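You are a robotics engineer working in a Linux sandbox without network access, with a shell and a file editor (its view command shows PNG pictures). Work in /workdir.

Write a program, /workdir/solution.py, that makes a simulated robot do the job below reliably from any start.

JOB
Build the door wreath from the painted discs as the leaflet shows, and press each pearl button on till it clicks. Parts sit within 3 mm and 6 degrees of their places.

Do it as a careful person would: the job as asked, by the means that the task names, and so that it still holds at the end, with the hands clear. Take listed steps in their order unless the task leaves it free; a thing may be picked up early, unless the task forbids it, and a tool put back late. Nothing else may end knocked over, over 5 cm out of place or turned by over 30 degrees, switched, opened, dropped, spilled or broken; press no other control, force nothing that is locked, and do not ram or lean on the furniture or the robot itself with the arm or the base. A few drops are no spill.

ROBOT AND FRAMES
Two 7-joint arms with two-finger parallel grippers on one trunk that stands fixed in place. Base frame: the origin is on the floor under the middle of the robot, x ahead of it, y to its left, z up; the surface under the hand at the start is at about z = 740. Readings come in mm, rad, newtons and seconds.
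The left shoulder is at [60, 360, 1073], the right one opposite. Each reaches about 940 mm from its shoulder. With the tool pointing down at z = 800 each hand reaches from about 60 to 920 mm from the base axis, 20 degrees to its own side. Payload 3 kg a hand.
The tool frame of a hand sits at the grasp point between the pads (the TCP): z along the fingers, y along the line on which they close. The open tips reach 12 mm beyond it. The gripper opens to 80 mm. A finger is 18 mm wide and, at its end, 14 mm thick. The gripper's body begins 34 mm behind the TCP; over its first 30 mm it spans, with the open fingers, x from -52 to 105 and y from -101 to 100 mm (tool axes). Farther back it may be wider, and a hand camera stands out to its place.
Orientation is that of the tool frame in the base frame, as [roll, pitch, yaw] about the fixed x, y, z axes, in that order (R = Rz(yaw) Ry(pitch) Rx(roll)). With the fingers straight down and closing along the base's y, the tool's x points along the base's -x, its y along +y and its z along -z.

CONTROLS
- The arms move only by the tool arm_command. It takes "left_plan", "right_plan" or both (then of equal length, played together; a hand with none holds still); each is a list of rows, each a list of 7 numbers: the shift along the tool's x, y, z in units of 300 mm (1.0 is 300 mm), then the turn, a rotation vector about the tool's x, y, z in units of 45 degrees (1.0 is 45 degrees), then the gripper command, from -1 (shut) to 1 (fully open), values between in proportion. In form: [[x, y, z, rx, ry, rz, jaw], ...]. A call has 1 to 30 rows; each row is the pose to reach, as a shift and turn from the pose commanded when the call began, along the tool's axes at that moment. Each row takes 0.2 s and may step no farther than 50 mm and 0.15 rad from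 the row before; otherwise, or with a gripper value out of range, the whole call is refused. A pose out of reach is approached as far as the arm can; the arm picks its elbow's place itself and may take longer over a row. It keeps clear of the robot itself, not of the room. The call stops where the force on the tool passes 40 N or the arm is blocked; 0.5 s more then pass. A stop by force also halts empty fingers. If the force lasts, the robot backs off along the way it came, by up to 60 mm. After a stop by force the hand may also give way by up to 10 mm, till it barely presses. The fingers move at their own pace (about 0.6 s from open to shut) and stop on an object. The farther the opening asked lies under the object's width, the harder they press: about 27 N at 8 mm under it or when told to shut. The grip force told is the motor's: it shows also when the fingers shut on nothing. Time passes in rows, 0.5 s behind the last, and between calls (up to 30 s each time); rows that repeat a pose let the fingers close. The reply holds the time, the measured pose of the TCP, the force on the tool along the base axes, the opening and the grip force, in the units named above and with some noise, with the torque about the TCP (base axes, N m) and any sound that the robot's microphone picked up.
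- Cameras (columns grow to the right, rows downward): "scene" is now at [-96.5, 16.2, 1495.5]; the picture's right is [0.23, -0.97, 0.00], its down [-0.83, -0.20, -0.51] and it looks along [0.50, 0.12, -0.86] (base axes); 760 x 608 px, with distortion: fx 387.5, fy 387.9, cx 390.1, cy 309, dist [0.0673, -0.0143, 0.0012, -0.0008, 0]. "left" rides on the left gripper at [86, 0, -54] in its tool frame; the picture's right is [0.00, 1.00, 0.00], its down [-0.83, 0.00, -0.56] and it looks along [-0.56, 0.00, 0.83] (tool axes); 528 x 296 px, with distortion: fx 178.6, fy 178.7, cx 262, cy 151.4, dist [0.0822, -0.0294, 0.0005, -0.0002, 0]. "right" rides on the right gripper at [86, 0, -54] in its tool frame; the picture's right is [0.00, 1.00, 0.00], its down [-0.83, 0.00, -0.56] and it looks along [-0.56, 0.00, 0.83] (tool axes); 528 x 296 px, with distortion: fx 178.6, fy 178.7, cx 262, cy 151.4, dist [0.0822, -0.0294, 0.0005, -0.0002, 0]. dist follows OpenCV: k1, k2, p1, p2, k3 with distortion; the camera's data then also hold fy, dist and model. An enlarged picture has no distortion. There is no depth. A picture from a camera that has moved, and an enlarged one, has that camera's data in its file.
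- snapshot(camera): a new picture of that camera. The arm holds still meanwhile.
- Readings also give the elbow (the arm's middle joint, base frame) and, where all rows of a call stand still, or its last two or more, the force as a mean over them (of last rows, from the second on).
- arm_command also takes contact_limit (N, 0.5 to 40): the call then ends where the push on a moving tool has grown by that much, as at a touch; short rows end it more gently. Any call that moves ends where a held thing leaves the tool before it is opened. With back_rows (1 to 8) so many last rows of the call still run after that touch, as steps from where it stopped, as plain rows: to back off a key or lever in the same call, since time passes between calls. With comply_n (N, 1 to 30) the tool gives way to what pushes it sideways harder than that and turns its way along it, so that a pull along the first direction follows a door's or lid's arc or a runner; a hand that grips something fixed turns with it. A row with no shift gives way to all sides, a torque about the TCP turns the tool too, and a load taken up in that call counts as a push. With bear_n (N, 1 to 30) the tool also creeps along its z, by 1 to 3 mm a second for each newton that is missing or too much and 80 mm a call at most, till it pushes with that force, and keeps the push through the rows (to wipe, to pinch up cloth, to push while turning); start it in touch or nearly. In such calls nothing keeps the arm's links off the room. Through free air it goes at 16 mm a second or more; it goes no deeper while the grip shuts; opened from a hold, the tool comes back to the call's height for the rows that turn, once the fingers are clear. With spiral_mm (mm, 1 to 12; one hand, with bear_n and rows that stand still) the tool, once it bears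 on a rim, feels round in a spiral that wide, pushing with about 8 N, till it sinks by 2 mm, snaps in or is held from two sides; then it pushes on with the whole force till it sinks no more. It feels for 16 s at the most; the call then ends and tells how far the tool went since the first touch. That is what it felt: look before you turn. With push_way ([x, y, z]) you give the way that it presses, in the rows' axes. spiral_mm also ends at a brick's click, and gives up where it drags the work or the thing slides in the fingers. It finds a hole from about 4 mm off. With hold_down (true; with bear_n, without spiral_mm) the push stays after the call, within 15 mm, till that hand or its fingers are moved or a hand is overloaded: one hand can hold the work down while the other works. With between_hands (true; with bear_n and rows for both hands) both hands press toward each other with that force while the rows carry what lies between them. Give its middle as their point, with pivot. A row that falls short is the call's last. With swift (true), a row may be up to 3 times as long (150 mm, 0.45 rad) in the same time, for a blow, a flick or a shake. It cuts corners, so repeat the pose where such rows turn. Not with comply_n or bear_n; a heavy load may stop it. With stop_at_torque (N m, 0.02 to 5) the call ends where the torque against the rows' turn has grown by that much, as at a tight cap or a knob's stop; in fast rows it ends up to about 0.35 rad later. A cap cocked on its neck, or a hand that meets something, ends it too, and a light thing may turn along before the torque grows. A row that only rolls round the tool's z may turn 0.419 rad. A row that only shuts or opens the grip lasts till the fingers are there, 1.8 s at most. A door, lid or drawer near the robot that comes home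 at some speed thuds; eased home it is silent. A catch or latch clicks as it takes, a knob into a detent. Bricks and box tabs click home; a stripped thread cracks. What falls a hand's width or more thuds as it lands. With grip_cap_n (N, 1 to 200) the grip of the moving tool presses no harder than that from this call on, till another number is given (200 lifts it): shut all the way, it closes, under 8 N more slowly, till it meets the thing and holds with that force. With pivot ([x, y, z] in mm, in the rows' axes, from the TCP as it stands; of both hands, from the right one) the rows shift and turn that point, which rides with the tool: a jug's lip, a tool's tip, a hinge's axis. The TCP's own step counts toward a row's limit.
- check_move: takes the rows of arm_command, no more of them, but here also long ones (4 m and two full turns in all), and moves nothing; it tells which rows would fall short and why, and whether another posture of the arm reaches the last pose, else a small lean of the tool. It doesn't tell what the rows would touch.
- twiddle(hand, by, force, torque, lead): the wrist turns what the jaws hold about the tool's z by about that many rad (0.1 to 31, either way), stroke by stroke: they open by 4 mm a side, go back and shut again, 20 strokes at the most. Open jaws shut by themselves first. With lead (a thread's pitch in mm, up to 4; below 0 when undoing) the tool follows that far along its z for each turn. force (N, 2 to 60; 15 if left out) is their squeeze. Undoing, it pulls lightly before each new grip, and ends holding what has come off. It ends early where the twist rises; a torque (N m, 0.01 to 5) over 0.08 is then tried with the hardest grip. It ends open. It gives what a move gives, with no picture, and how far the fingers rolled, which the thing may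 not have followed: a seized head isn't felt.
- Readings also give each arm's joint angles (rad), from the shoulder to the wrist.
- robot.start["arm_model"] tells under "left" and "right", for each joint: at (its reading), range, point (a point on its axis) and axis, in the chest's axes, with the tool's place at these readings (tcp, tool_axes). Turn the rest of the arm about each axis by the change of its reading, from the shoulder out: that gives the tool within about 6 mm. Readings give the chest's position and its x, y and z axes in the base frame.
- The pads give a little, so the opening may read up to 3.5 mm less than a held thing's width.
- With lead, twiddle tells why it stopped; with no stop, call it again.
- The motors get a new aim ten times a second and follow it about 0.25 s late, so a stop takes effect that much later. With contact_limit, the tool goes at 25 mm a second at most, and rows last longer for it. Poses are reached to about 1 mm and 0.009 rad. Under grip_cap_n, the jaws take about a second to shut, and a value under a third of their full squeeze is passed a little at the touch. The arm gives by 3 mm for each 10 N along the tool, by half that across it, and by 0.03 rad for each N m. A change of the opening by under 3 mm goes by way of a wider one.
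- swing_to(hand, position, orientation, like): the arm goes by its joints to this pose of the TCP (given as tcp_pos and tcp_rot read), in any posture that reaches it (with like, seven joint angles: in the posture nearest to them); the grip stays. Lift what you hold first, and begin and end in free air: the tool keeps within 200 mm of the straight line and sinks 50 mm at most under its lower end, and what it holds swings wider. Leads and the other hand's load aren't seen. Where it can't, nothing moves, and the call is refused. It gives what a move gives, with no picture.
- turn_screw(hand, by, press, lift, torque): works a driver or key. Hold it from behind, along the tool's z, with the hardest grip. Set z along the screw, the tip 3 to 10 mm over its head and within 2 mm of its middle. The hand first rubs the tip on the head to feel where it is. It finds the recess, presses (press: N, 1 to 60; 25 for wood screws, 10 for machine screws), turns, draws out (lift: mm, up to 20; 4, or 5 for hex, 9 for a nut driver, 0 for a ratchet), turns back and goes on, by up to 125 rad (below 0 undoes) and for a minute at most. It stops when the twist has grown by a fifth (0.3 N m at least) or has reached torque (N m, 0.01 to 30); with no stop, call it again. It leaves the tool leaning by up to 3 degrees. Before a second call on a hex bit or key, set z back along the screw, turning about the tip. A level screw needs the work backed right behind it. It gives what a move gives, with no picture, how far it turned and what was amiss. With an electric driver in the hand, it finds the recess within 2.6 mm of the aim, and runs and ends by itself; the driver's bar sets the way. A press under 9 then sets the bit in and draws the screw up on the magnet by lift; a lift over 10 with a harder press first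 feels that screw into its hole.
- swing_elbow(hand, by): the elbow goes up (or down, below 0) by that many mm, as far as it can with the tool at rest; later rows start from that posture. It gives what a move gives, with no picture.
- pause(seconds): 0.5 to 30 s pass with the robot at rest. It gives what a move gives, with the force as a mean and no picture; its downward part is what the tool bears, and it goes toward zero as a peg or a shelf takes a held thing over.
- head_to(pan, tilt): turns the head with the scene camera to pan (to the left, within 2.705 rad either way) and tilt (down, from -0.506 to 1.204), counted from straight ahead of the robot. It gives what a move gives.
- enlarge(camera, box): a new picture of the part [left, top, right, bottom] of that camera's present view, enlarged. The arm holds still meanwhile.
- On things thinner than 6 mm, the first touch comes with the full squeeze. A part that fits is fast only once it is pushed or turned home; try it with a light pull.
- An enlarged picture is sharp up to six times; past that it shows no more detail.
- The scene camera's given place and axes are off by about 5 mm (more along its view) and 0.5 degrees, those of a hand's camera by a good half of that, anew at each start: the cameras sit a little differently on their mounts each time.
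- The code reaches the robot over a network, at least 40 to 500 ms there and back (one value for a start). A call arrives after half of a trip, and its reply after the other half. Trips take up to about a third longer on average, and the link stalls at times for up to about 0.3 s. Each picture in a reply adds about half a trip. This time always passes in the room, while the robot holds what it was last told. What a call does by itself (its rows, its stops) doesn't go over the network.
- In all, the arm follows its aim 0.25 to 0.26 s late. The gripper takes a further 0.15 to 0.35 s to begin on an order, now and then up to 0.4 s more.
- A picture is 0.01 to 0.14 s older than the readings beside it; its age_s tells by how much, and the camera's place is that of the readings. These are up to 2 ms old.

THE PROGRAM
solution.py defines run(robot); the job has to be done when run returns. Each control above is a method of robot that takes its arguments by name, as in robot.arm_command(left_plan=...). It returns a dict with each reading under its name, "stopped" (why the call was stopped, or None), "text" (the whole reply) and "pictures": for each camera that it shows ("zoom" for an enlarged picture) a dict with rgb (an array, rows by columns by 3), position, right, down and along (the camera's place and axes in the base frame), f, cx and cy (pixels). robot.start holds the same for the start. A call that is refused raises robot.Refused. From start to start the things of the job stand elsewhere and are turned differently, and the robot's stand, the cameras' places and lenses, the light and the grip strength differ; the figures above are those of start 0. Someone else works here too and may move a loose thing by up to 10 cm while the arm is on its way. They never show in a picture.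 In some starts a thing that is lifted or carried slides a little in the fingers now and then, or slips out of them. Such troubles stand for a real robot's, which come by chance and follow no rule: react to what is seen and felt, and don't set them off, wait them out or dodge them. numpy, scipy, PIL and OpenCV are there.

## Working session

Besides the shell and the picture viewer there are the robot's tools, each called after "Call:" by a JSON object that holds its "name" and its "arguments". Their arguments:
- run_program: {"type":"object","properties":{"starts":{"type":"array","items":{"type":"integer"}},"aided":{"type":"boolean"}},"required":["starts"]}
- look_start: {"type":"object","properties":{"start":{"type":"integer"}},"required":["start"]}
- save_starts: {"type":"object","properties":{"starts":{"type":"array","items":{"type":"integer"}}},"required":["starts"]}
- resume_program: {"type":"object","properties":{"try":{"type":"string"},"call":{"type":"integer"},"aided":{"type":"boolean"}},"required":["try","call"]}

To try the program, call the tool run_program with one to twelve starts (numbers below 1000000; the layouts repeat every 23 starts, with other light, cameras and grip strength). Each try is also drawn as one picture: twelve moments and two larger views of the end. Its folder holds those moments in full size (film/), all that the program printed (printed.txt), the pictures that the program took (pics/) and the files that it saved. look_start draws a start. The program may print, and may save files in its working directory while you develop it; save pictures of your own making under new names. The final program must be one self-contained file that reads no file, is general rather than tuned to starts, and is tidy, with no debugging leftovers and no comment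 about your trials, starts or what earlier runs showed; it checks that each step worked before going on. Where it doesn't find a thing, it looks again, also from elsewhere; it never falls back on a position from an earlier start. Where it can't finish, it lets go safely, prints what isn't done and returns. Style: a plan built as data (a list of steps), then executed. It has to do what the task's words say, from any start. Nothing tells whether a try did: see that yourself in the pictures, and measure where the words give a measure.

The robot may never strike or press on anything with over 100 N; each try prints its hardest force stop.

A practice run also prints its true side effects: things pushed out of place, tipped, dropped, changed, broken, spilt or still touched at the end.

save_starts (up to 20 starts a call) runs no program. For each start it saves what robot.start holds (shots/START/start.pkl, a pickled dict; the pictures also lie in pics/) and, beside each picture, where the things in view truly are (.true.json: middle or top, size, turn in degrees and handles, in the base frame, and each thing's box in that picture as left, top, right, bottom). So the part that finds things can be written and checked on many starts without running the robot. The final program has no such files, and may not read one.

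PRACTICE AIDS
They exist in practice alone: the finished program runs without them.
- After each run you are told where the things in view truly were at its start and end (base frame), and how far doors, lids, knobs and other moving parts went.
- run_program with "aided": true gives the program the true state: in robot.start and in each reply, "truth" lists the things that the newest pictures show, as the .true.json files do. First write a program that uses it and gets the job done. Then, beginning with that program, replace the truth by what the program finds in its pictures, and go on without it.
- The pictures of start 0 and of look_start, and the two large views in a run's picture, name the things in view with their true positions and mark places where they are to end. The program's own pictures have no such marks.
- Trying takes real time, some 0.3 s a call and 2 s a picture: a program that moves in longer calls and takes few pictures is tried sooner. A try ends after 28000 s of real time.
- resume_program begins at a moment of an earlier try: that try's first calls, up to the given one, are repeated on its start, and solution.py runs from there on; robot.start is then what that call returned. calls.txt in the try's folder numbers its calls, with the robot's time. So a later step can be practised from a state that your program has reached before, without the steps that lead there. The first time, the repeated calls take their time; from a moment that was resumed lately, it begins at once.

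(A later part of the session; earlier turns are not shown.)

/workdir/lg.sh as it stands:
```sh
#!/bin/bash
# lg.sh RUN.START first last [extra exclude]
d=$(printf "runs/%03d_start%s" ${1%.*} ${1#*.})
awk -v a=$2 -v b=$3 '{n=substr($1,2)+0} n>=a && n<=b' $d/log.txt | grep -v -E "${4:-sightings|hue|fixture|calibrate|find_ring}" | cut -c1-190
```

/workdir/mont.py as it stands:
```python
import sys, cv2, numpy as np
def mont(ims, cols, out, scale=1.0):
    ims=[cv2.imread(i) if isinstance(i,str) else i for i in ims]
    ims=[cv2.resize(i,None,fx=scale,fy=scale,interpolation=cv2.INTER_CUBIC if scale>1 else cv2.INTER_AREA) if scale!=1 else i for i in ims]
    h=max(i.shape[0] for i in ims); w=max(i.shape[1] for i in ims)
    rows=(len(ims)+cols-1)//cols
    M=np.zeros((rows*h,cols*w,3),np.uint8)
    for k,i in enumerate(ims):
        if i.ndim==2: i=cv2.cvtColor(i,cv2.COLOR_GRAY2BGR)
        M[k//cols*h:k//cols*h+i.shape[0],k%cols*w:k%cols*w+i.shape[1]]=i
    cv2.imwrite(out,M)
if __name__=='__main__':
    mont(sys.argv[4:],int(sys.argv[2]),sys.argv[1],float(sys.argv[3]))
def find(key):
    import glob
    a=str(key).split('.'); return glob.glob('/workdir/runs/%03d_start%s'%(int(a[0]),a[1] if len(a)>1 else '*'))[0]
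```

```bash
cd /workdir && cat src/i_builder.py dev_run.py rp.py
```

```text
# --------------------------------------------------------------------------------- building


@dataclass(frozen=True)
class Step:
    """Put a part of the kind on the peg, as the leaflet's picture of that number shows."""
    picture: int
    kind: Kind
    peg: Peg

    def __str__(self):
        return f"picture {self.picture}, {self.kind.name} at {self.peg.bearing} degrees from the hanger"


PLAN = [
    *[Step(2, SHORT, peg) for peg in SHORT_PEGS],
    Step(3, RED, RED_PEG), Step(3, PINK, PINK_PEG), Step(3, VIOLET, VIOLET_PEG),
    *[Step(4, TALL, peg) for peg in TALL_PEGS],
    Step(5, WHITE, WHITE_PEG), Step(5, BLUE, BLUE_PEG), Step(5, YELLOW, YELLOW_PEG),
    *[Step(6, PEARL, peg) for peg in SHORT_PEGS + TALL_PEGS],
    Step(7, BUTTERFLY, BUTTERFLY_POST), Step(7, BOW, BOW_POST),
]
ATTEMPTS = 14


class Builder:
    """Carries out steps: takes a part, turns it upright if need be, and mounts it."""

    def __init__(self, robot):
        self.robot, self.world = robot, World()
        self.surveyor = Surveyor(robot, self.world)
        self.hands = self.surveyor.hands
        self.planner = Planner(self.world, self.hands)
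        self.unsure = True  # the bench has to be surveyed before the next move
        self.placer = None  # the hand that has left a part on the present step's peg

    def carry_out(self, step):
        """Whether the step got done."""
        self.placer = None
        for _ in range(ATTEMPTS):
            try:
                self.empty_hands(step.peg)
                if self.placer and self.check(step):
                    return True
                if self.unsure or not self.world.loose(step.kind):
                    self.surveyor.survey()
                    self.unsure = False
                if self.advance(step) and self.check(step):
                    return True
            except (Setback, self.robot.Refused) as setback:
                print(f"{step}: {setback}")
                self.unsure = True
        return False

    def advance(self, step):
        """Move one part: onto the peg if that can be done, or else to where that gets easier. True if onto the peg."""
        ring = spot(self.world.wreath.pose)
        parts = sorted(self.world.loose(step.kind),
                       key=lambda part: norm(part.middle - ring) + 5 * tilt(part.pose) + 1000 * (part.fit < GOOD_FIT))
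        if not parts:
            raise Setback(f"no {step.kind.name} is to be seen")
        moves = [(other, False) for other in self.in_the_way(parts[0], step.peg)]
        moves += [(part, True) for part in parts] + [(other, False) for other in self.neighbours(parts)]
        for part, mount in moves:
            grip = self.planner.choose(part, step.peg, self.hands, mount)
            if grip is None and not part.measured:
                self.surveyor.measure(self.surveyor.use(self.surveyor.nearest_hand(part.middle)), part)
                grip = self.planner.choose(part, step.peg, self.hands, mount)
            if grip is None:
                continue
            hand = self.surveyor.use(grip.hand)
            self.surveyor.measure(hand, part)
            grip = self.planner.choose(part, step.peg, [hand], mount)
            return grip is not None and self.handle(part, grip, step.peg)
        raise Setback(f"no {step.kind.name} can be gripped")

    def handle(self, part, grip, peg):
        """Take the part as far as the grip allows; whether that is onto the peg."""
        self.reach_for(part, grip)
        if grip.slide is not None:
            self.slide(part, grip)
            return False
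        self.pick(part, grip)
        if grip.direct and self.mount(grip.hand, peg):
            return True
        self.put_down(grip.hand, peg)
        return False

    def check(self, step):
        """Whether the part that was left on the peg is home. One that is not gets a push."""
        hand, kind, peg = self.surveyor.use(self.placer), step.kind, step.peg
        for pushes in range(3):
            gap = self.surveyor.seat_gap(hand, kind, peg)
            if gap is None:
                print(f"{step}: it is not on its peg")
                self.unsure = True
                return False
            silent = kind.clicks and not hand.clicked
            if abs(gap) < SEAT_GAP and (pushes or not silent):
                if silent:
                    print(f"{step}: it is pressed home, but no click was heard")
                self.world.wreath.stacks[peg].append(kind)
                return True
            self.push_home(hand, kind, peg, gap)
        raise Setback(f"the {kind.name} does not go home")

    def in_the_way(self, part, peg):
        """The loose parts that lie on this one, or that it would cover on the peg."""
        span, seat = part.kind.span, spot(self.world.wreath.seat(peg))
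        for other in self.world.parts:
            lies_on = (norm((other.middle - part.middle)[:2]) < span + other.kind.span - 15 * other.kind.keyed
                       and other.kind.lowest(other.pose) > part.kind.lowest(part.pose) + 0.5)
            covered = norm((other.middle - seat)[:2]) < span + other.kind.extent + (12 if span else 25)
            if other is not part and (lies_on or covered):
                yield other

    def neighbours(self, parts):
        """The other loose parts that may keep the fingers from these."""
        return [other for other in self.world.parts if other not in parts
                and any(distance(other.prisms(), part.middle[None], 50)[0] < 35 for part in parts)]

    def reach_for(self, part, grip):
        """Bring the open fingers round the part."""
        hand, kind = grip.hand, part.kind
        hand.jaw = grip.width + 2 * grip.play
        hand.travel([standoff(part.pose @ inv(grip.hold), 45)])
        self.surveyor.confirm(hand, part)
        tool = part.pose @ inv(grip.hold)
        hand.move(standoff(tool, kind.height + 6 if tilt(part.pose) < 10 else 28))
        if hand.touch(tool, 6) > 2:
            hand.mishaps.append(tool)
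            hand.rise(25)
            raise Setback(f"something keeps the fingers from the {kind.name}")

    @staticmethod
    def slide(part, grip):
        """Pinch the part lightly and slide it along its floor."""
        hand = grip.hand
        hand.set_jaw(grip.width - 2)
        left = hand.touch(shift(grip.slide) @ hand.aim, 8)
        part.pose, part.measured = shift(grip.slide - left * unit(grip.slide)) @ part.pose, False
        hand.release()

    def pick(self, part, grip):
        """Close the fingers on the part and lift it."""
        hand, kind = grip.hand, part.kind
        hand.set_jaw(0)
        if not -4 < hand.opening - grip.width < 1:
            hand.mishaps.append(hand.pose)
            raise Setback(f"the fingers did not close well on the {kind.name}")
        taken = Part(kind, inv(hand.pose) @ part.pose)
        hand.held = Part(kind, the_right_way_up(kind, shift(-Y * taken.middle[1]) @ taken.pose))
        hand.clicked = False
        self.world.parts.remove(part)
        hand.rise(14, step=4)
        hand.rise(30)

    def mount(self, hand, peg):
        """Put the held part on the peg; False if it cannot go on as it is held."""
        kind, offsets = hand.held.kind, [0, 1.3, -1.3]  # along the camera's view, where it is least sure
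        for _ in range(6):
            tools, _ = self.planner.mountings(hand, hand.held, peg)
            if not len(tools) or not offsets:
                return False
            hand.travel(self.planner.lookout(tools, kind, peg))
            if not self.surveyor.check_peg(hand, peg):
                self.surveyor.find_wreath()
                continue
            self.surveyor.check_grip(hand)
            tools, _ = self.planner.mountings(hand, hand.held, peg, looked=True)
            turns = turn_between(hand.pose, tools) if len(tools) else [180]
            if min(turns) > 25:
                continue
            tool = tools[np.argmin(turns)]
            if self.slide_on(hand, shift(unit(tool[:3, 0] * [1, 1, 0]) * offsets.pop(0)) @ tool, peg):
                self.placer = hand
                hand.release()
                return True
            hand.rise(max(tool[2, 3] + peg.top - self.world.wreath.level(peg) + 15 - hand.pose[2, 3], 5))
        raise Setback(f"the {kind.name} does not go on")

    def slide_on(self, hand, tool, peg):
        """Lower the held part over the peg toward its seated tool pose; whether it went on."""
        depth = peg.top - self.world.wreath.level(peg)
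        hand.move(shift(Z * (hand.aim[2, 3] - tool[2, 3])) @ tool)
        hand.move(shift(Z * (depth + 2.5)) @ tool, step=8)
        entered = shift(Z * (depth - 5)) @ tool
        if all(hand.touch(entered, newtons, step=1) > 1.8 for newtons in (4, 6)):
            return False
        if hand.held.kind.clicks:
            self.press(hand, tool)
            return True
        return any(hand.touch(shift(-Z) @ tool, newtons) < 3.5 for newtons in (4, 6))

    @staticmethod
    def press(hand, tool):
        """Press toward a seated tool pose, harder and harder, until it clicks."""
        for newtons in (8, 15, 22):
            hand.touch(shift(-Z * newtons / 2.5) @ tool, newtons, step=1)
            if hand.clicked:
                return

    def push_home(self, hand, kind, peg, gap):
        """Push a part down its peg with the fingertips."""
        wreath = self.world.wreath
        hand.jaw = 11 if wreath.level(peg) + kind.height < peg.top + 1 else 0
        tools = wreath.seat(peg) @ shift(Z * (kind.height + FINGERTIP)) @ YAWS @ fingers_down()
        tools = tools[hand.reaches(tools) & (hand.clearance(tools, self.world.solids(), hand.jaw) > 1)]
        tools = tools[np.argsort(hand.effort(tools))]
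        over = shift(Z * max(gap + 8, peg.top - wreath.level(peg) - kind.height + 8))
        hand.travel(over @ tools)
        tool = tools[np.argmin(turn_between(hand.pose, tools))]
        hand.touch(tool, 4, step=2)
        if kind.clicks:
            self.press(hand, tool)
        hand.jaw = 40
        hand.rise(gap + 30)

    def put_down(self, hand, peg):
        """Stand the held part on a free place, as upright as the grip allows."""
        held = hand.held
        for _ in range(4):
            tools = self.planner.put_downs(hand, peg)[:20]
            hand.travel(shift(Z * 25) @ tools)
            tool = tools[np.argmin([norm(shift(Z * 25) @ tool - hand.pose) for tool in tools])]
            if hand.touch(shift(-Z * 4) @ tool, 3, step=2) < 12:
                pose = hand.pose @ held.pose
                if tilt(pose) < held.kind.rights_itself:
                    pose = shift((*spot(pose)[:2], held.kind.lowest(tool @ held.pose))) @ turn(Z, heading(pose[:3, 0]))
                self.world.parts.append(Part(held.kind, pose, 1.0))
                return hand.release()
            hand.mishaps.append(tool)
        raise Setback(f"no free place for the {held.kind.name}")

    def empty_hands(self, peg):
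        """After a setback, put down what a hand still holds."""
        for hand in self.hands:
            if hand.held:
                hand.set_jaw(0)
            if hand.held and hand.opening > 8:
                self.put_down(hand, peg)
            elif hand.jaw == 0:
                hand.release()

    def finish(self):
        """Leave the hands empty and clear of the bench. Failing a free place, a part is set down where it is."""
        for last_resort in (False, False, True):
            try:
                for hand in self.hands:
                    if hand.held and last_resort:
                        hand.touch(shift(Z * (TABLE_HEIGHT - hand.aim[2, 3])) @ hand.aim, 3)
                        hand.release()
                if self.world.table is not None:
                    self.empty_hands(PEGS[0])
                    self.surveyor.use(None)
                return
            except (Setback, self.robot.Refused) as setback:
                print(f"clearing the hands: {setback}")


def run(robot):
    builder = Builder(robot)
    steps = list(PLAN)
    while steps and builder.carry_out(steps[0]):
        print(f"done: {steps.pop(0)}")
    builder.finish()
    for step in steps:
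        print(f"NOT DONE: {step}")

# ======================================================================== development only
import pickle, time, traceback, sys, os, builtins
np.set_printoptions(precision=1, suppress=True, linewidth=220)
TRUTH = {}; SPY = [None]; OVER = []; LINES = []
def log(*a):
    line = '[%d %.0fs] ' % (SPY[0].n, SPY[0].clock) + ' '.join(str(x) for x in a); LINES.append(line)
def print(*a):
    log('>>>', *a); snapshot(str(a[0]))
    if not str(a[0]).startswith(('done', 'NOT')): builtins.print(LINES[-1][:260] if 'Trace' not in LINES[-1] else LINES[-1])
class Spy:
    def __init__(s, robot):
        s.robot = robot; s.start = robot.start; s.Refused = robot.Refused; s.n = 0; s.clock = 0; s.log = []; s.pics = 0; s.things = []; s.note(robot.start)
    def note(s, r):
        t = r.get('truth'); t = t['things'] if isinstance(t, dict) else t
        if t: s.things = t
    def __getattr__(s, name):
        f = getattr(s.robot, name)
        def call(**k):
            try: r = f(**k)
            except s.Refused as e:
                s.log.append((name, k, str(e))); log('REFUSED', name, e); raise
            s.n += 1; s.clock = r.get('clock', s.clock); s.note(r); s.pics += len(r.get('pictures', {}))
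            c = dict(r); c['pictures'] = {n: {**p, 'rgb': cv2.imencode('.png', p['rgb'])[1]} for n, p in r.get('pictures', {}).items()}
            s.log.append((name, k, c))
            if r.get('stopped') and 'as much as was asked' not in r['stopped']: log('STOPPED', r['stopped'])
            if 'heard' in r.get('text', ''): log('HEARD', r['text'][r['text'].index('heard'):][:60].split('\n')[0])
            return r
        return call
def near_truth(p):
    if not SPY[0].things: return ''
    t = min(SPY[0].things, key=lambda t: norm(t['centre'] - p)); d = p - t['centre']
    return 'TRUE %s err %s tilt %s' % (t['name'], d, t['tilt']) if norm(d) < 30 else 'true?'
def overlay(v, shape, pose, text):
    im = np.ascontiguousarray(v.rgb[:, :, ::-1]).astype(np.uint8)
    for u in v.project(shape.edges(v, pose)[0]): cv2.circle(im, (int(u[0] * 16), int(u[1] * 16)), 14, (255, 0, 0), -1, cv2.LINE_AA, 4)
    cv2.putText(im, text, (4, 18), 0, .6, (0, 0, 255), 2)
    OVER.append((SPY[0].n, text, cv2.imencode('.jpg', im)[1]))
_locate = locate; FITS = []; WORLDS = []; B = [None]
_vinit = View.__init__
def vinit(s, *a): _vinit(s, *a); s.n = SPY[0].n
View.__init__ = vinit
def true_part(kind, p):
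    word = kind.name.split()[0]; T = [t for t in SPY[0].things if word in t['name'] and norm(t['centre'] - p) < 25]
    return min(T, key=lambda t: norm(t['centre'] - p)) if T else None
def locate(shape, views, guesses, *a, **k):
    pose, fit = _locate(shape, views, guesses, *a, **k); f = sys._getframe(1); who = f.f_code.co_name
    kind = [k for k in KINDS if k.shape is shape]; nm = kind[0].name if kind else ''
    if who == 'locate_part': return pose, fit
    FITS.append((who, nm, [v.n for v in views], guesses[0], pose, fit))
    if who == 'check_grip':
        h = f.f_locals['hand']; a, b = h.held, Part(kind[0], inv(h.pose) @ pose); t = true_part(kind[0], placed(h.pose, a.middle[None])[0])
        log('  ', who, nm, 'was', a.middle, 'moved', b.middle - a.middle, 'turned', np.degrees(rotation_vector(b.pose @ inv(a.pose))), 'fit %.2f' % fit, 'w', h.opening,
            'TRUE moved %s tilt %s (%.0f)' % (placed(inv(h.pose), np.array([t['centre']], float))[0] - a.middle, t['tilt'], tilt(pose)) if t else '')
    elif who in ('check_peg', 'confirm', 'seat_gap', 'track_wreath'):
        if who == 'track_wreath': guesses = guesses[4:]
        log('  ', who, nm, 'moved', spot(pose) - spot(guesses[0]), 'turn %.1f' % np.degrees(norm(rotation_vector(inv(guesses[0]) @ pose))), 'fit %.2f' % fit)
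    else: log('  ', who, nm, spot(pose), 'yaw %.1f fit %.2f' % (heading(pose[:3, 0]), fit))
    overlay(views[-1], shape, pose, '%d %s %s %.2f' % (SPY[0].n, who, nm, fit))
    return pose, fit
_examine = Surveyor.examine
def examine(s, kind, views, point, *a, **k):
    part = _examine(s, kind, views, point, *a, **k); who = sys._getframe(1).f_code.co_name
    log('  ', who, kind.name, views[-1].source.name, len(views), part.middle, 'tilt %.0f fit %.2f' % (tilt(part.pose), part.fit), near_truth(part.middle))
    FITS.append((who, kind.name, [v.n for v in views], point, part.pose, part.fit))
    for v in views: overlay(v, kind.shape, part.pose, '%d %s %s %.2f' % (SPY[0].n, who, kind.name, part.fit))
    return part
Surveyor.examine = examine
def snapshot(why):
    b = B[0]; w = b.world
    if w.table is None: return
    WORLDS.append(dict(n=SPY[0].n, why=why, table=w.table, leaflet=w.leaflet, boards=list(w.boards), ring=w.wreath.pose, doubt=w.doubt,
        stacks=[[k.name for k in w.wreath.stacks[p]] for p in PEGS], parts=[(p.kind.name, p.pose, p.fit) for p in w.parts],
        held=[h.held and (h.held.kind.name, h.held.pose) for h in b.hands], mishaps=[list(h.mishaps) for h in b.hands]))
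_binit = Builder.__init__
def binit(s, robot): B[0] = s; _binit(s, robot)
Builder.__init__ = binit
_choose = Planner.choose
def choose(*a, **k): snapshot('choose'); return _choose(*a, **k)
Planner.choose = choose
def trace(cls, name, before=None, after=None):
    f = getattr(cls, name)
    def g(*a, **k):
        if before: log(name, before(*a, **k))
        t = time.process_time(); r = f(*a, **k)
        if after: log('  ', name, after(r, *a, **k), '(%.1f cpu)' % (time.process_time() - t))
        return r
    setattr(cls, name, g)
trace(Hand, 'touch', after=lambda r, h, goal, n, **k: 'left %.1f off %s limit %s force %s' % (r, spot(h.pose) - spot(goal), n, SPY[0].log[-1][2][h.name + '_wrist_force']))
trace(Hand, 'calibrate', after=lambda r, h, p: '%s %s %s %s' % (h.name, spot(h.mount), np.degrees(rotation_vector(h.mount)), near_truth(p.middle)))
trace(Surveyor, 'survey', before=lambda s: '', after=lambda r, s: 'missing %s' % [(k.name, s.world.missing(k)) for k in KINDS if s.world.missing(k)])
trace(Planner, 'choose', after=lambda g, s, part, *a, **k: '%s at %s tilt %.0f: ' % (part.kind.name, part.middle, tilt(part.pose)) + ('None' if g is None else '%s direct %s cost %.1f width %.1f play %s tool %s%s%s' % (g.hand.name, g.direct, g.cost, g.width, g.play, g.hand.coordinates(part.pose @ inv(g.hold)), ' CRAMPED' * bool(g.cramped), '' if g.slide is None else ' SLIDE %s' % g.slide)))
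trace(Builder, 'pick', after=lambda r, s, part, g: 'width %s held %s lean %.0f' % (g.hand.opening, g.hand.held.middle, 180 - tilt(g.hand.held.pose)))
trace(Builder, 'put_down', before=lambda s, h, p: h.name, after=lambda r, s, h, p: '%s tool %s' % (s.world.parts[-1].middle, h.coordinates(h.pose)))
trace(Builder, 'slide_on', before=lambda s, h, tool, p: '%s %s' % (h.name, h.coordinates(tool)))
trace(Hand, 'recover', before=lambda h: h.name)
trace(Builder, 'push_home', before=lambda s, h, k, p, gap: gap)
_hue = Surveyor.petal_hue
def petal_hue(part, view):
    r = _hue(part, view); line = '   hue %.2f %.2f cast %.2f %.2f %s' % (*r, *view.source.cast, near_truth(part.middle))
    if not any(l.endswith(line) for l in LINES[-8:]): log(line)
    return r
Surveyor.petal_hue = staticmethod(petal_hue)
_run = run
def run(robot):
    robot = SPY[0] = Spy(robot); t = time.time(); c = time.process_time()
    try: _run(robot)
    except Exception: print(traceback.format_exc()[-1200:])
    builtins.print('END calls %d pics %d robot %.0fs real %.0fs cpu %.0fs done %d' % (robot.n, robot.pics, robot.clock, time.time() - t, time.process_time() - c, sum('>>> done' in l for l in LINES)))
    open('log.txt', 'w').write('\n'.join(LINES) + '\n')
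    if not os.environ.get('REPLAY'): pickle.dump(dict(start=robot.start, log=robot.log, fits=FITS, worlds=WORLDS, mounts={c.name: c.mount for c in [B[0].surveyor.head, *B[0].hands]}), open('rec.pkl', 'wb'))
    pickle.dump(OVER, open('over.pkl', 'wb'))
"""Offline access to a recorded run."""
import pickle, glob, re, types, numpy as np, cv2
import core
from mont import mont, find
from core import *
np.set_printoptions(precision=2,suppress=True,linewidth=220)
class Run:
    def __init__(s, k):
        s.dir=find(k); D=pickle.load(open(s.dir+'/rec.pkl','rb')); s.start=D['start']
        s.calls=[None]+[c for c in D['log'] if not isinstance(c[2],str)]; s.log=open(s.dir+'/log.txt').read()
        s.mounts={'scene':np.eye(4)}
        for m in re.finditer(r'calibrate (left|right) \[(.*?)\] \[(.*?)\]',s.log):
            s.mounts[m[1]]=shift(np.array(m[2].split(),float))@turn(np.array(m[3].split(),float),1)
        s.mounts.update(D.get('mounts',{})); s.fits=D.get('fits',[]); s.worlds=D.get('worlds',[])
    def reading(s,n):
        while n>0 and 'left_tcp_pos' not in s.calls[n][2]: n-=1
        return s.calls[n][2] if n else s.start
    def tool(s,n,side):
        r=s.reading(n); P=shift(r[side+'_tcp_pos']); P[:3,:3]=Rotation.from_euler('xyz',r[side+'_tcp_rot']).as_matrix(); return P
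    def truth(s,n):
        t=s.calls[n][2].get('truth',[]); return t['things'] if isinstance(t,dict) else t
    def view(s,n):
        name,k,c=s.calls[n]; side=k['camera']; p=dict(c['pictures']['zoom']); p['rgb']=cv2.imdecode(p['rgb'],1)
        src=types.SimpleNamespace(name=side,mount=s.mounts.get(side,np.eye(4)),pose=None,opening=None,cast=np.zeros(2))
        if side!='scene': src.pose=s.tool(n,side); src.opening=s.reading(n)[side+'_gripper_width']
        return View(p,src)
def draw(v,shape,pose,text='',scale=2):
    im=cv2.resize(np.ascontiguousarray(v.rgb[:,:,::-1]).astype(np.uint8),None,fx=scale,fy=scale,interpolation=cv2.INTER_CUBIC)
    for u in v.project(shape.edges(v,pose)[0]): cv2.circle(im,(int(((u[0]+.5)*scale-.5)*16),int(((u[1]+.5)*scale-.5)*16)),18,(255,60,0),-1,cv2.LINE_AA,4)
    cv2.putText(im,text,(4,18),0,.6,(0,0,255),2); return im
```

```bash
cd /workdir && cat runs/013_start9/printed.txt | head -60; ./lg.sh 13.9 100 420 | head -150
```

```text
[155 235s] >>> picture 2, short spacer at 150 degrees from the hanger: the short spacer does not go on
[213 312s] >>> picture 2, short spacer at 150 degrees from the hanger: the left hand did not arrive: stopped in row 6 (left hand): the held thing left the tool; the commanded pose is now the measured one
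[363 542s] >>> picture 3, red disc at 150 degrees from the hanger: the red disc does not go on
[433 642s] >>> picture 3, red disc at 150 degrees from the hanger: the red disc does not go on
[501 742s] >>> picture 3, red disc at 150 degrees from the hanger: the red disc does not go on
[570 844s] >>> picture 3, red disc at 150 degrees from the hanger: the red disc does not go on
[621 934s] >>> picture 3, red disc at 150 degrees from the hanger: the left hand did not arrive: stopped in row 12 (left hand): the held thing left the tool; the commanded pose is now the measured one
[688 1018s] >>> picture 3, red disc at 150 degrees from the hanger: the red disc does not go on
[690 1027s] >>> picture 3, red disc at 150 degrees from the hanger: the left hand did not arrive: stopped in row 26 (left hand): the held thing left the tool; the commanded pose is now the measured one
[761 1125s] >>> picture 3, red disc at 150 degrees from the hanger: the red disc does not go on
[763 1134s] >>> picture 3, red disc at 150 degrees from the hanger: the left hand did not arrive: stopped in row 28 (left hand): the held thing left the tool; the commanded pose is now the measured one
END calls 1219 pics 625 robot 2062s real 2015s cpu 370s done 20
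[100 140s]    confirm short spacer moved [0.2 0.1 0. ] turn 0.0 fit 0.62
[102 145s]    touch left -0.7 off [-0.7  0.1 -0.7] limit 6 force [0.5, -1.2, 0.4] (0.0 cpu)
[105 150s]    pick width 19.7 held [-0.6  0.   9.2] lean 14 (0.0 cpu)
[107 152s]    check_peg  moved [ 0.7  0.9 -0. ] turn 0.0 fit 0.80
[108 152s]    check_grip short spacer was [-0.6  0.   9.2] moved [ 0.3  0.1 -0.9] turned [-0.   0.1 -0. ] fit 0.71 w 19.7 TRUE moved [0.7 0.1 0.1] tilt 0 (0)
[108 152s]    check_grip short spacer was [-0.6  0.   9.2] moved [ 1.1  0.1 -1.4] turned [-0.   1.2 -0. ] fit 0.71 w 19.7 TRUE moved [0.7 0.1 0.1] tilt 0 (1)
[108 152s] put_down left
[110 162s]    touch left 4.4 off [ 0.4 -0.2  4.4] limit 3 force [0.3, -0.9, -0.1] (0.0 cpu)
[112 166s]    put_down [516.9 582.7 755.2] tool [517.8 582.6 798.4 -25.7   0.2  12. ] (0.3 cpu)
[112 166s]    choose short spacer at [516.9 582.7 755.2] tilt 0: left direct True cost 2.7 width 21.8 play 5.5 tool [516.9 582.7 763.2 -26.    0.   -0. ] (0.9 cpu)
[114 169s]    measure short spacer left 1 [516.5 582.8 755.2] tilt 0 fit 0.69 TRUE short spacer err [ 0.5 -0.2  0.2] tilt 0
[114 169s]    choose short spacer at [516.5 582.8 755.2] tilt 0: left direct True cost 2.6 width 21.8 play 5.5 tool [516.5 582.8 763.2 -26.   -0.   -0. ] (0.8 cpu)
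[116 172s]    confirm short spacer moved [0.1 0.1 0. ] turn 0.0 fit 0.63
[118 177s]    touch left -0.7 off [-0.4 -0.7 -0.7] limit 6 force [-0.2, -0.2, -0.2] (0.0 cpu)
[121 182s]    pick width 20.0 held [-0.4  0.   7.5] lean 0 (0.0 cpu)
[123 186s]    check_peg  moved [-0.1  0.4 -0. ] turn 0.0 fit 0.79
[124 186s]    check_grip short spacer was [-0.4  0.   7.5] moved [ 0.1  0.1 -0.5] turned [-0.1 -1.  -0. ] fit 0.74 w 20.0 TRUE moved [ 0.4 -0.5  0.5] tilt 0 (1)
[124 186s]    check_grip short spacer was [-0.4  0.   7.5] moved [ 1.   0.1 -1.1] turned [-0.1 -0.2  0. ] fit 0.74 w 20.0 TRUE moved [ 0.4 -0.5  0.5] tilt 0 (0)
[124 186s] put_down left
[126 195s]    touch left 4.0 off [ 0.3 -0.1  4. ] limit 3 force [-0.3, 0.0, -0.4] (0.0 cpu)
[128 199s]    put_down [516.5 582.9 755.2] tool [516.2 583.  796.7  79.1   0.1   0.1] (0.3 cpu)
[128 199s]    choose short spacer at [516.5 582.9 755.2] tilt 0: left direct True cost 2.4 width 21.8 play 5.5 tool [516.5 582.9 763.2  79.    0.   -0. ] (0.9 cpu)
[130 202s]    measure short spacer left 1 [516.4 582.3 755.2] tilt 0 fit 0.75 TRUE short spacer err [-0.6  0.3  0.2] tilt 0
[130 202s]    choose short spacer at [516.4 582.3 755.2] tilt 0: left direct True cost 2.5 width 21.8 play 5.5 tool [516.4 582.3 763.2  71.5   0.   -0. ] (0.8 cpu)
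[132 206s]    confirm short spacer moved [0.1 0.4 0. ] turn 0.0 fit 0.69
[134 210s]    touch left -0.1 off [ 0.4  0.7 -0.1] limit 6 force [-0.7, -0.2, 0.0] (0.0 cpu)
[137 215s]    pick width 20.3 held [ 0.5 -0.   8. ] lean 0 (0.0 cpu)
[139 219s]    check_peg  moved [-0.1 -0.2  0. ] turn 0.0 fit 0.78
[140 219s]    check_grip short spacer was [ 0.5 -0.   8. ] moved [ 0.1  0.1 -0.5] turned [-0.  -0.8 -0. ] fit 0.76 w 20.3 TRUE moved [-0.4 -0.1  0.5] tilt 0 (1)
[140 219s]    check_grip short spacer was [ 0.5 -0.   8. ] moved [ 0.7  0.1 -0.9] turned [-0.1 -0.5  0. ] fit 0.76 w 20.3 TRUE moved [-0.4 -0.1  0.5] tilt 0 (1)
[142 222s]    check_peg  moved [ 0.  -0.1 -0. ] turn 0.0 fit 0.76
[143 222s]    check_grip short spacer was [0.5 0.1 7.5] moved [ 0.  0. -0.] turned [-0.  -0.2 -0. ] fit 0.75 w 20.3 TRUE moved [ 0.1 -0.3  1.1] tilt 1 (0)
[143 222s]    check_grip short spacer was [0.5 0.1 7.5] moved [ 0.1  0.  -0.1] turned [-0.  -0.1 -0. ] fit 0.76 w 20.3 TRUE moved [ 0.1 -0.3  1.1] tilt 1 (0)
[145 226s]    check_peg  moved [-0.2  0.2 -0. ] turn 0.0 fit 0.81
[146 226s]    check_grip short spacer was [0.6 0.1 7.5] moved [ 0.  0. -0.] turned [-0.  0.  0.] fit 0.76 w 21.1 TRUE moved [-0.4 -0.1  0.5] tilt 1 (0)
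[146 226s]    check_grip short spacer was [0.6 0.1 7.5] moved [ 0.2  0.  -0.1] turned [-0.   0.1  0. ] fit 0.75 w 21.1 TRUE moved [-0.4 -0.1  0.5] tilt 1 (0)
[148 229s]    check_peg  moved [ 0.3 -0.  -0. ] turn 0.0 fit 0.78
[149 229s]    check_grip short spacer was [0.6 0.1 7.5] moved [ 0.  0. -0.] turned [-0.  0.  0.] fit 0.76 w 21.1 TRUE moved [-0.1  0.3  0.5] tilt 1 (0)
[149 229s]    check_grip short spacer was [0.6 0.1 7.5] moved [ 0.1 -0.  -0.1] turned [-0.   0.1  0. ] fit 0.76 w 21.1 TRUE moved [-0.1  0.3  0.5] tilt 1 (0)
[151 232s]    check_peg  moved [ 0.   0.1 -0. ] turn 0.0 fit 0.77
[152 232s]    check_grip short spacer was [0.6 0.1 7.5] moved [ 0.  0. -0.] turned [-0.  0.  0.] fit 0.76 w 21.1 TRUE moved [-0.1  0.4  1.3] tilt 1 (0)
[152 232s]    check_grip short spacer was [0.6 0.1 7.5] moved [ 0.1  0.  -0.1] turned [-0.  0.  0.] fit 0.76 w 21.1 TRUE moved [-0.1  0.4  1.3] tilt 1 (0)
[154 235s]    check_peg  moved [-0.4 -0.1 -0. ] turn 0.0 fit 0.78
[155 235s]    check_grip short spacer was [0.7 0.1 7.4] moved [ 0. -0. -0.] turned [-0.  0.  0.] fit 0.76 w 21.1 TRUE moved [-0.3 -0.   0.7] tilt 1 (0)
[155 235s]    check_grip short spacer was [0.7 0.1 7.4] moved [ 0.1 -0.  -0.1] turned [-0.   0.2  0. ] fit 0.76 w 21.1 TRUE moved [-0.3 -0.   0.7] tilt 1 (0)
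[155 235s] >>> picture 2, short spacer at 150 degrees from the hanger: the short spacer does not go on
[156 237s] put_down left
[158 245s]    touch left 4.6 off [-0.7  0.   4.6] limit 3 force [-0.1, 0.5, 0.6] (0.0 cpu)
[160 249s]    put_down [515.7 583.  755.2] tool [516.1 582.8 796.5 -10.9   0.1  -0.1] (0.3 cpu)
[160 249s] survey 
[200 252s]    survey missing [] (18.0 cpu)
[200 252s]    choose short spacer at [516.5 584.1 755.2] tilt 0: left direct True cost 3.4 width 21.8 play 5.5 tool [516.5 584.1 763.2 -26.1   0.   -0. ] (0.9 cpu)
[202 292s]    measure short spacer left 1 [516.  582.9 755.2] tilt 0 fit 0.73 TRUE short spacer err [ 0.  -0.1  0.2] tilt 0
[202 292s]    choose short spacer at [516.  582.9 755.2] tilt 0: left direct True cost 3.2 width 21.8 play 5.5 tool [516.  582.9 763.2 -63.5   0.   -0. ] (0.8 cpu)
[204 295s]    confirm short spacer moved [-0.1  0.2  0. ] turn 0.0 fit 0.69
[206 300s]    touch left 0.5 off [0.1 0.3 0.5] limit 6 force [0.0, -0.7, -0.5] (0.0 cpu)
[209 305s]    pick width 21.0 held [-0.3 -0.   8.3] lean 0 (0.0 cpu)
[211 309s]    check_peg  moved [0.7 1.2 0. ] turn 0.0 fit 0.78
[212 309s]    check_grip short spacer was [-0.3 -0.   8.3] moved [ 0.1  0.1 -0.8] turned [-0.  -0.9 -0. ] fit 0.75 w 21.0 TRUE moved [0.2 0.1 0.2] tilt 0 (1)
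[212 309s]    check_grip short spacer was [-0.3 -0.   8.3] moved [-0.4  0.1 -0.5] turned [ 0.  -1.8 -0. ] fit 0.75 w 21.0 TRUE moved [0.2 0.1 0.2] tilt 0 (2)
[213 312s] STOPPED stopped in row 6 (left hand): the held thing left the tool; the commanded pose is now the measured one
[213 312s] HEARD heard: thud
[213 312s] >>> picture 2, short spacer at 150 degrees from the hanger: the left hand did not arrive: stopped in row 6 (left hand): the held thing left the tool; the commanded pose is now the
[216 317s] survey 
[255 321s]    survey missing [] (17.5 cpu)
[255 321s]    choose short spacer at [436.5 405.1 746. ] tilt 0: left direct True cost 7.0 width 21.8 play 5.5 tool [436.5 405.1 754.  -96.8   0.   -0. ] (0.6 cpu)
[257 359s]    measure short spacer left 1 [436.4 405.6 746. ] tilt 0 fit 0.70 TRUE short spacer err [ 0.4 -0.4  0. ] tilt 0
[257 359s]    choose short spacer at [436.4 405.6 746. ] tilt 0: left direct True cost 5.3 width 21.8 play 5.5 tool [436.4 405.6 754.   83.1  -0.   -0. ] (0.7 cpu)
[259 365s]    confirm short spacer moved [-0.2  0.5  0. ] turn 0.0 fit 0.64
[261 369s]    touch left 0.8 off [0.4 0.1 0.8] limit 6 force [-0.2, -0.3, -1.0] (0.0 cpu)
[264 374s]    pick width 21.1 held [0.  0.  8.9] lean 0 (0.0 cpu)
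[266 378s]    check_peg  moved [0.4 1.2 0. ] turn 0.0 fit 0.77
[267 378s]    check_grip short spacer was [0.  0.  8.9] moved [ 0.1  0.1 -0.7] turned [ 0.  -1.1  0. ] fit 0.76 w 21.1 TRUE moved [ 0.8  0.3 -0.3] tilt 0 (1)
[267 378s]    check_grip short spacer was [0.  0.  8.9] moved [-0.2  0.1 -0.5] turned [ 0.  -1.6 -0. ] fit 0.75 w 21.1 TRUE moved [ 0.8  0.3 -0.3] tilt 0 (2)
[269 381s]    check_peg  moved [0.1 0.1 0. ] turn 0.0 fit 0.76
[270 381s]    check_grip short spacer was [0.2 0.1 8.2] moved [ 0.1  0.  -0. ] turned [ 0.  -0.2  0. ] fit 0.76 w 21.1 TRUE moved [ 0.3 -0.3  0.3] tilt 1 (0)
[270 381s]    check_grip short spacer was [0.2 0.1 8.2] moved [ 0.4  0.  -0.3] turned [-0.   0.7  0. ] fit 0.75 w 21.1 TRUE moved [ 0.3 -0.3  0.3] tilt 1 (1)
[272 384s]    check_peg  moved [-0.  0. -0.] turn 0.0 fit 0.76
[273 384s]    check_grip short spacer was [0.3 0.1 8.1] moved [ 0.1  0.  -0. ] turned [-0.  0.  0.] fit 0.77 w 21.1 TRUE moved [ 0.3 -0.7  0.7] tilt 1 (0)
[273 384s]    check_grip short spacer was [0.3 0.1 8.1] moved [ 0.2  0.  -0.1] turned [-0.   0.1  0. ] fit 0.78 w 21.1 TRUE moved [ 0.3 -0.7  0.7] tilt 1 (0)
[273 384s] slide_on left [383.5 313.1 767.9  38.   -0.8   1.2]
[276 390s]    touch left -1.0 off [-0.2  0.2 -1. ] limit 4 force [-0.3, -0.3, 0.4] (0.0 cpu)
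[277 393s]    touch left 1.5 off [-1.   0.9  1.5] limit 4 force [-0.7, 1.1, -0.4] (0.0 cpu)
[280 397s]    track_wreath  moved [-1.2 -0.4  0. ] turn 0.2 fit 0.58
[281 397s]    seat_gap short spacer moved [-1.  -0.6  2.4] turn 0.4 fit 0.63
[281 397s] >>> done: picture 2, short spacer at 150 degrees from the hanger
[281 397s]    choose short spacer at [363.3 585.4 755.2] tilt 0: left direct True cost 2.9 width 21.8 play 5.5 tool [363.3 585.4 763.2  15.9  -0.   -0. ] (0.7 cpu)
[283 403s]    measure short spacer left 1 [364.2 586.4 755.2] tilt 0 fit 0.70 TRUE short spacer err [0.2 0.4 0.2] tilt 0
[283 403s]    choose short spacer at [364.2 586.4 755.2] tilt 0: left direct True cost 2.7 width 21.8 play 5.5 tool [364.2 586.4 763.2  23.3  -0.   -0. ] (0.7 cpu)
[285 408s]    confirm short spacer moved [-0.2  0.   0. ] turn 0.0 fit 0.71
[287 412s]    touch left 0.7 off [ 0.6 -1.   0.7] limit 6 force [0.5, -0.6, -0.5] (0.0 cpu)
[290 417s]    pick width 20.3 held [-0.5 -0.   8.8] lean 0 (0.0 cpu)
[292 422s]    check_peg  moved [ 1.1 -0.1 -0. ] turn 0.0 fit 0.80
[293 422s]    check_grip short spacer was [-0.5 -0.   8.8] moved [ 0.1  0.1 -1. ] turned [ 0.  -0.1  0. ] fit 0.74 w 20.3 TRUE moved [ 0.3 -0.1 -0.1] tilt 0 (0)
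[293 422s]    check_grip short spacer was [-0.5 -0.   8.8] moved [ 0.6  0.1 -1.3] turned [ 0.   0.2 -0. ] fit 0.76 w 20.3 TRUE moved [ 0.3 -0.1 -0.1] tilt 0 (0)
[293 422s] slide_on left [552.3 317.  767.6 -27.    0.1   0.3]
[296 428s]    touch left 0.0 off [0.5 0.1 0. ] limit 4 force [0.2, -0.1, 0.2] (0.0 cpu)
[297 431s]    touch left 1.8 off [-0.6  0.5  1.8] limit 4 force [-1.2, -0.6, -0.1] (0.0 cpu)
[300 435s]    track_wreath  moved [-0.9  0.4  0. ] turn 0.1 fit 0.63
[301 435s]    seat_gap short spacer moved [-0.8  1.2  1.9] turn 0.5 fit 0.56
[301 435s] >>> done: picture 2, short spacer at 30 degrees from the hanger
[301 435s]    choose short spacer at [632.8 501.2 751.3] tilt 33: left direct True cost 17.8 width 21.8 play 5.5 tool [639.1 501.6 762.3 -40.9 -11.1  13.3] CRAMPED (1.0 cpu)
[303 440s]    measure short spacer left 1 [630.6 499.7 751.8] tilt 34 fit 0.66 TRUE short spacer err [-0.4 -0.3  0.8] tilt 34
[305 447s]    measure short spacer left 2 [630.8 499.5 751.3] tilt 34 fit 0.67 TRUE short spacer err [-0.2 -0.5  0.3] tilt 34
[305 447s]    choose short spacer at [630.8 499.5 751.3] tilt 34: left direct True cost 21.4 width 21.8 play 2.5 tool [636.4 500.7 762.6 -46.2 -16.6  10.6] CRAMPED (0.9 cpu)
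[307 455s]    confirm short spacer moved [0.4 0.2 0. ] turn 0.0 fit 0.71
[309 460s]    touch left -0.4 off [ 1.3 -0.1 -0.6] limit 6 force [0.7, 0.6, 0.6] (0.0 cpu)
[312 465s]    pick width 21.0 held [ 5.1  0.  11.8] lean 28 (0.0 cpu)
[317 476s]    check_peg  moved [-0.   0.1  0. ] turn 0.0 fit 0.70
[318 476s]    check_grip short spacer was [ 5.1  0.  11.8] moved [0.2 0.  0.4] turned [-0.  -0.2  0. ] fit 0.33 w 20.9 TRUE moved [-0.6  0.4 -1.2] tilt 4 (0)
[318 476s]    check_grip short spacer was [ 5.1  0.  11.8] moved [ 1.3  0.1 -3.2] turned [-0.1 -4.3  0.1] fit 0.77 w 20.9 TRUE moved [-0.6  0.4 -1.2] tilt 4 (4)
[318 476s] slide_on left [ 467.8  168.5  770.2 -155.8    0.5   23.2]
[321 482s]    touch left 6.1 off [ 0.1 -0.1  6.2] limit 4 force [-0.3, -0.2, 0.7] (0.0 cpu)
[322 484s]    touch left 6.2 off [ 0.1 -0.1  6.2] limit 6 force [0.6, 0.3, -0.1] (0.0 cpu)
[325 487s]    check_peg  moved [0.2 0.  0. ] turn 0.0 fit 0.68
[326 487s]    check_grip short spacer was [6.4 0.1 8.6] moved [-0.1 -0.   0.1] turned [-0.1 -0.   0. ] fit 0.73 w 20.9 TRUE moved [-1.2 -0.3  2.1] tilt 0 (0)
[326 487s]    check_grip short spacer was [6.4 0.1 8.6] moved [-1.9 -0.   1.4] turned [-0.1 -0.6  0. ] fit 0.76 w 20.9 TRUE moved [-1.2 -0.3  2.1] tilt 0 (1)
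[326 487s] slide_on left [ 469.5  168.5  770.3 -155.9    0.6   23.1]
[329 493s]    touch left 0.3 off [ 0.3 -0.2  0.3] limit 4 force [0.7, 0.0, 0.2] (0.0 cpu)
[330 496s]    touch left 2.3 off [-0.1 -0.5  2.3] limit 4 force [-0.6, 0.0, 0.6] (0.0 cpu)
[333 500s]    track_wreath  moved [0.2 0.3 0. ] turn 0.0 fit 0.61
[334 500s]    seat_gap short spacer moved [ 0.8 -0.6  1.3] turn 0.1 fit 0.58
[334 500s] >>> done: picture 2, short spacer at -90 degrees from the hanger
[334 500s]    choose red disc at [738.7 618.1 747. ] tilt 0: left direct True cost 3.3 width 26.8 play 5.5 tool [ 738.7  618.1  755.7 -148.3    0.     0. ] (1.0 cpu)
[336 508s]    measure red disc left 1 [734.9 614.5 747. ] tilt 0 fit 0.87 TRUE red flower disc err [-0.1  0.5  0. ] tilt 0
[338 513s]    measure red disc left 2 [734.6 614.4 747. ] tilt 0 fit 0.85 TRUE red flower disc err [-0.4  0.4  0. ] tilt 0
[338 513s]    choose red disc at [734.6 614.4 747. ] tilt 0: left direct True cost 2.7 width 26.8 play 5.5 tool [734.6 614.4 755.7 -43.2   0.   -0. ] (0.9 cpu)
[340 517s]    confirm red disc moved [-0.2 -0.1  0. ] turn 0.0 fit 0.85
[342 521s]    touch left -0.0 off [-0.6 -0.1 -0. ] limit 6 force [-0.4, 0.6, -0.8] (0.0 cpu)
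[345 526s]    pick width 24.9 held [-0.3  0.   9. ] lean 0 (0.0 cpu)
[347 532s]    check_peg  moved [-0.1 -0.1  0. ] turn 0.0 fit 0.76
[348 532s]    check_grip red disc was [-0.3  0.   9. ] moved [-0.4  0.1 -1.2] turned [-0. -0. -0.] fit 0.80 w 24.9 TRUE moved [-0.8 -0.2 -1. ] tilt 0 (0)
[348 532s]    check_grip red disc was [-0.3  0.   9. ] moved [-0.4  0.1 -1.2] turned [-0. -0. -0.] fit 0.80 w 24.9 TRUE moved [-0.8 -0.2 -1. ] tilt 0 (0)
[350 534s]    check_peg  moved [ 0.  -0.1  0. ] turn 0.0 fit 0.77
[351 534s]    check_grip red disc was [-0.6  0.1  7.7] moved [-0. -0.  0.] turned [ 0. -0. -0.] fit 0.80 w 24.9 TRUE moved [-0.4 -0.4  0.3] tilt 0 (0)
[351 534s]    check_grip red disc was [-0.6  0.1  7.7] moved [-0. -0.  0.] turned [ 0. -0. -0.] fit 0.80 w 24.9 TRUE moved [-0.4 -0.4  0.3] tilt 0 (0)
[353 536s]    check_peg  moved [-0.3  0.   0. ] turn 0.0 fit 0.75
[354 536s]    check_grip red disc was [-0.6  0.1  7.8] moved [-0.  0. -0.] turned [ 0.  0. -0.] fit 0.81 w 24.9 TRUE moved [ 0.1 -0.3  0.1] tilt 0 (0)
[354 536s]    check_grip red disc was [-0.6  0.1  7.8] moved [ 0.  0. -0.] turned [ 0.  0. -0.] fit 0.81 w 24.9 TRUE moved [ 0.1 -0.3  0.1] tilt 0 (0)
[356 538s]    check_peg  moved [ 0.1 -0.   0. ] turn 0.0 fit 0.77
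[357 538s]    check_grip red disc was [-0.6  0.1  7.8] moved [ 0.  0. -0.] turned [ 0.  0. -0.] fit 0.81 w 24.9 TRUE moved [ 0.1 -0.3  0.1] tilt 0 (0)
[357 538s]    check_grip red disc was [-0.6  0.1  7.8] moved [-0.  0.  0.] turned [ 0. -0. -0.] fit 0.81 w 24.9 TRUE moved [ 0.1 -0.3  0.1] tilt 0 (0)
[359 540s]    check_peg  moved [-0.  -0.2  0. ] turn 0.0 fit 0.73
[360 540s]    check_grip red disc was [-0.6  0.1  7.8] moved [ 0. -0.  0.] turned [ 0. -0. -0.] fit 0.80 w 24.9 TRUE moved [ 0.  -0.1 -0. ] tilt 0 (0)
[360 540s]    check_grip red disc was [-0.6  0.1  7.8] moved [ 0. -0. -0.] turned [ 0. -0. -0.] fit 0.80 w 24.9 TRUE moved [ 0.  -0.1 -0. ] tilt 0 (0)
[362 542s]    check_peg  moved [0.  0.1 0. ] turn 0.0 fit 0.73
[363 542s]    check_grip red disc was [-0.6  0.1  7.8] moved [ 0. -0.  0.] turned [-0.  0. -0.] fit 0.80 w 24.9 TRUE moved [ 0.  -0.1 -0. ] tilt 0 (0)
[363 542s]    check_grip red disc was [-0.6  0.1  7.8] moved [ 0. -0. -0.] turned [-0.  0. -0.] fit 0.80 w 24.9 TRUE moved [ 0.  -0.1 -0. ] tilt 0 (0)
[363 542s] >>> picture 3, red disc at 150 degrees from the hanger: the red disc does not go on
[364 544s] put_down left
```

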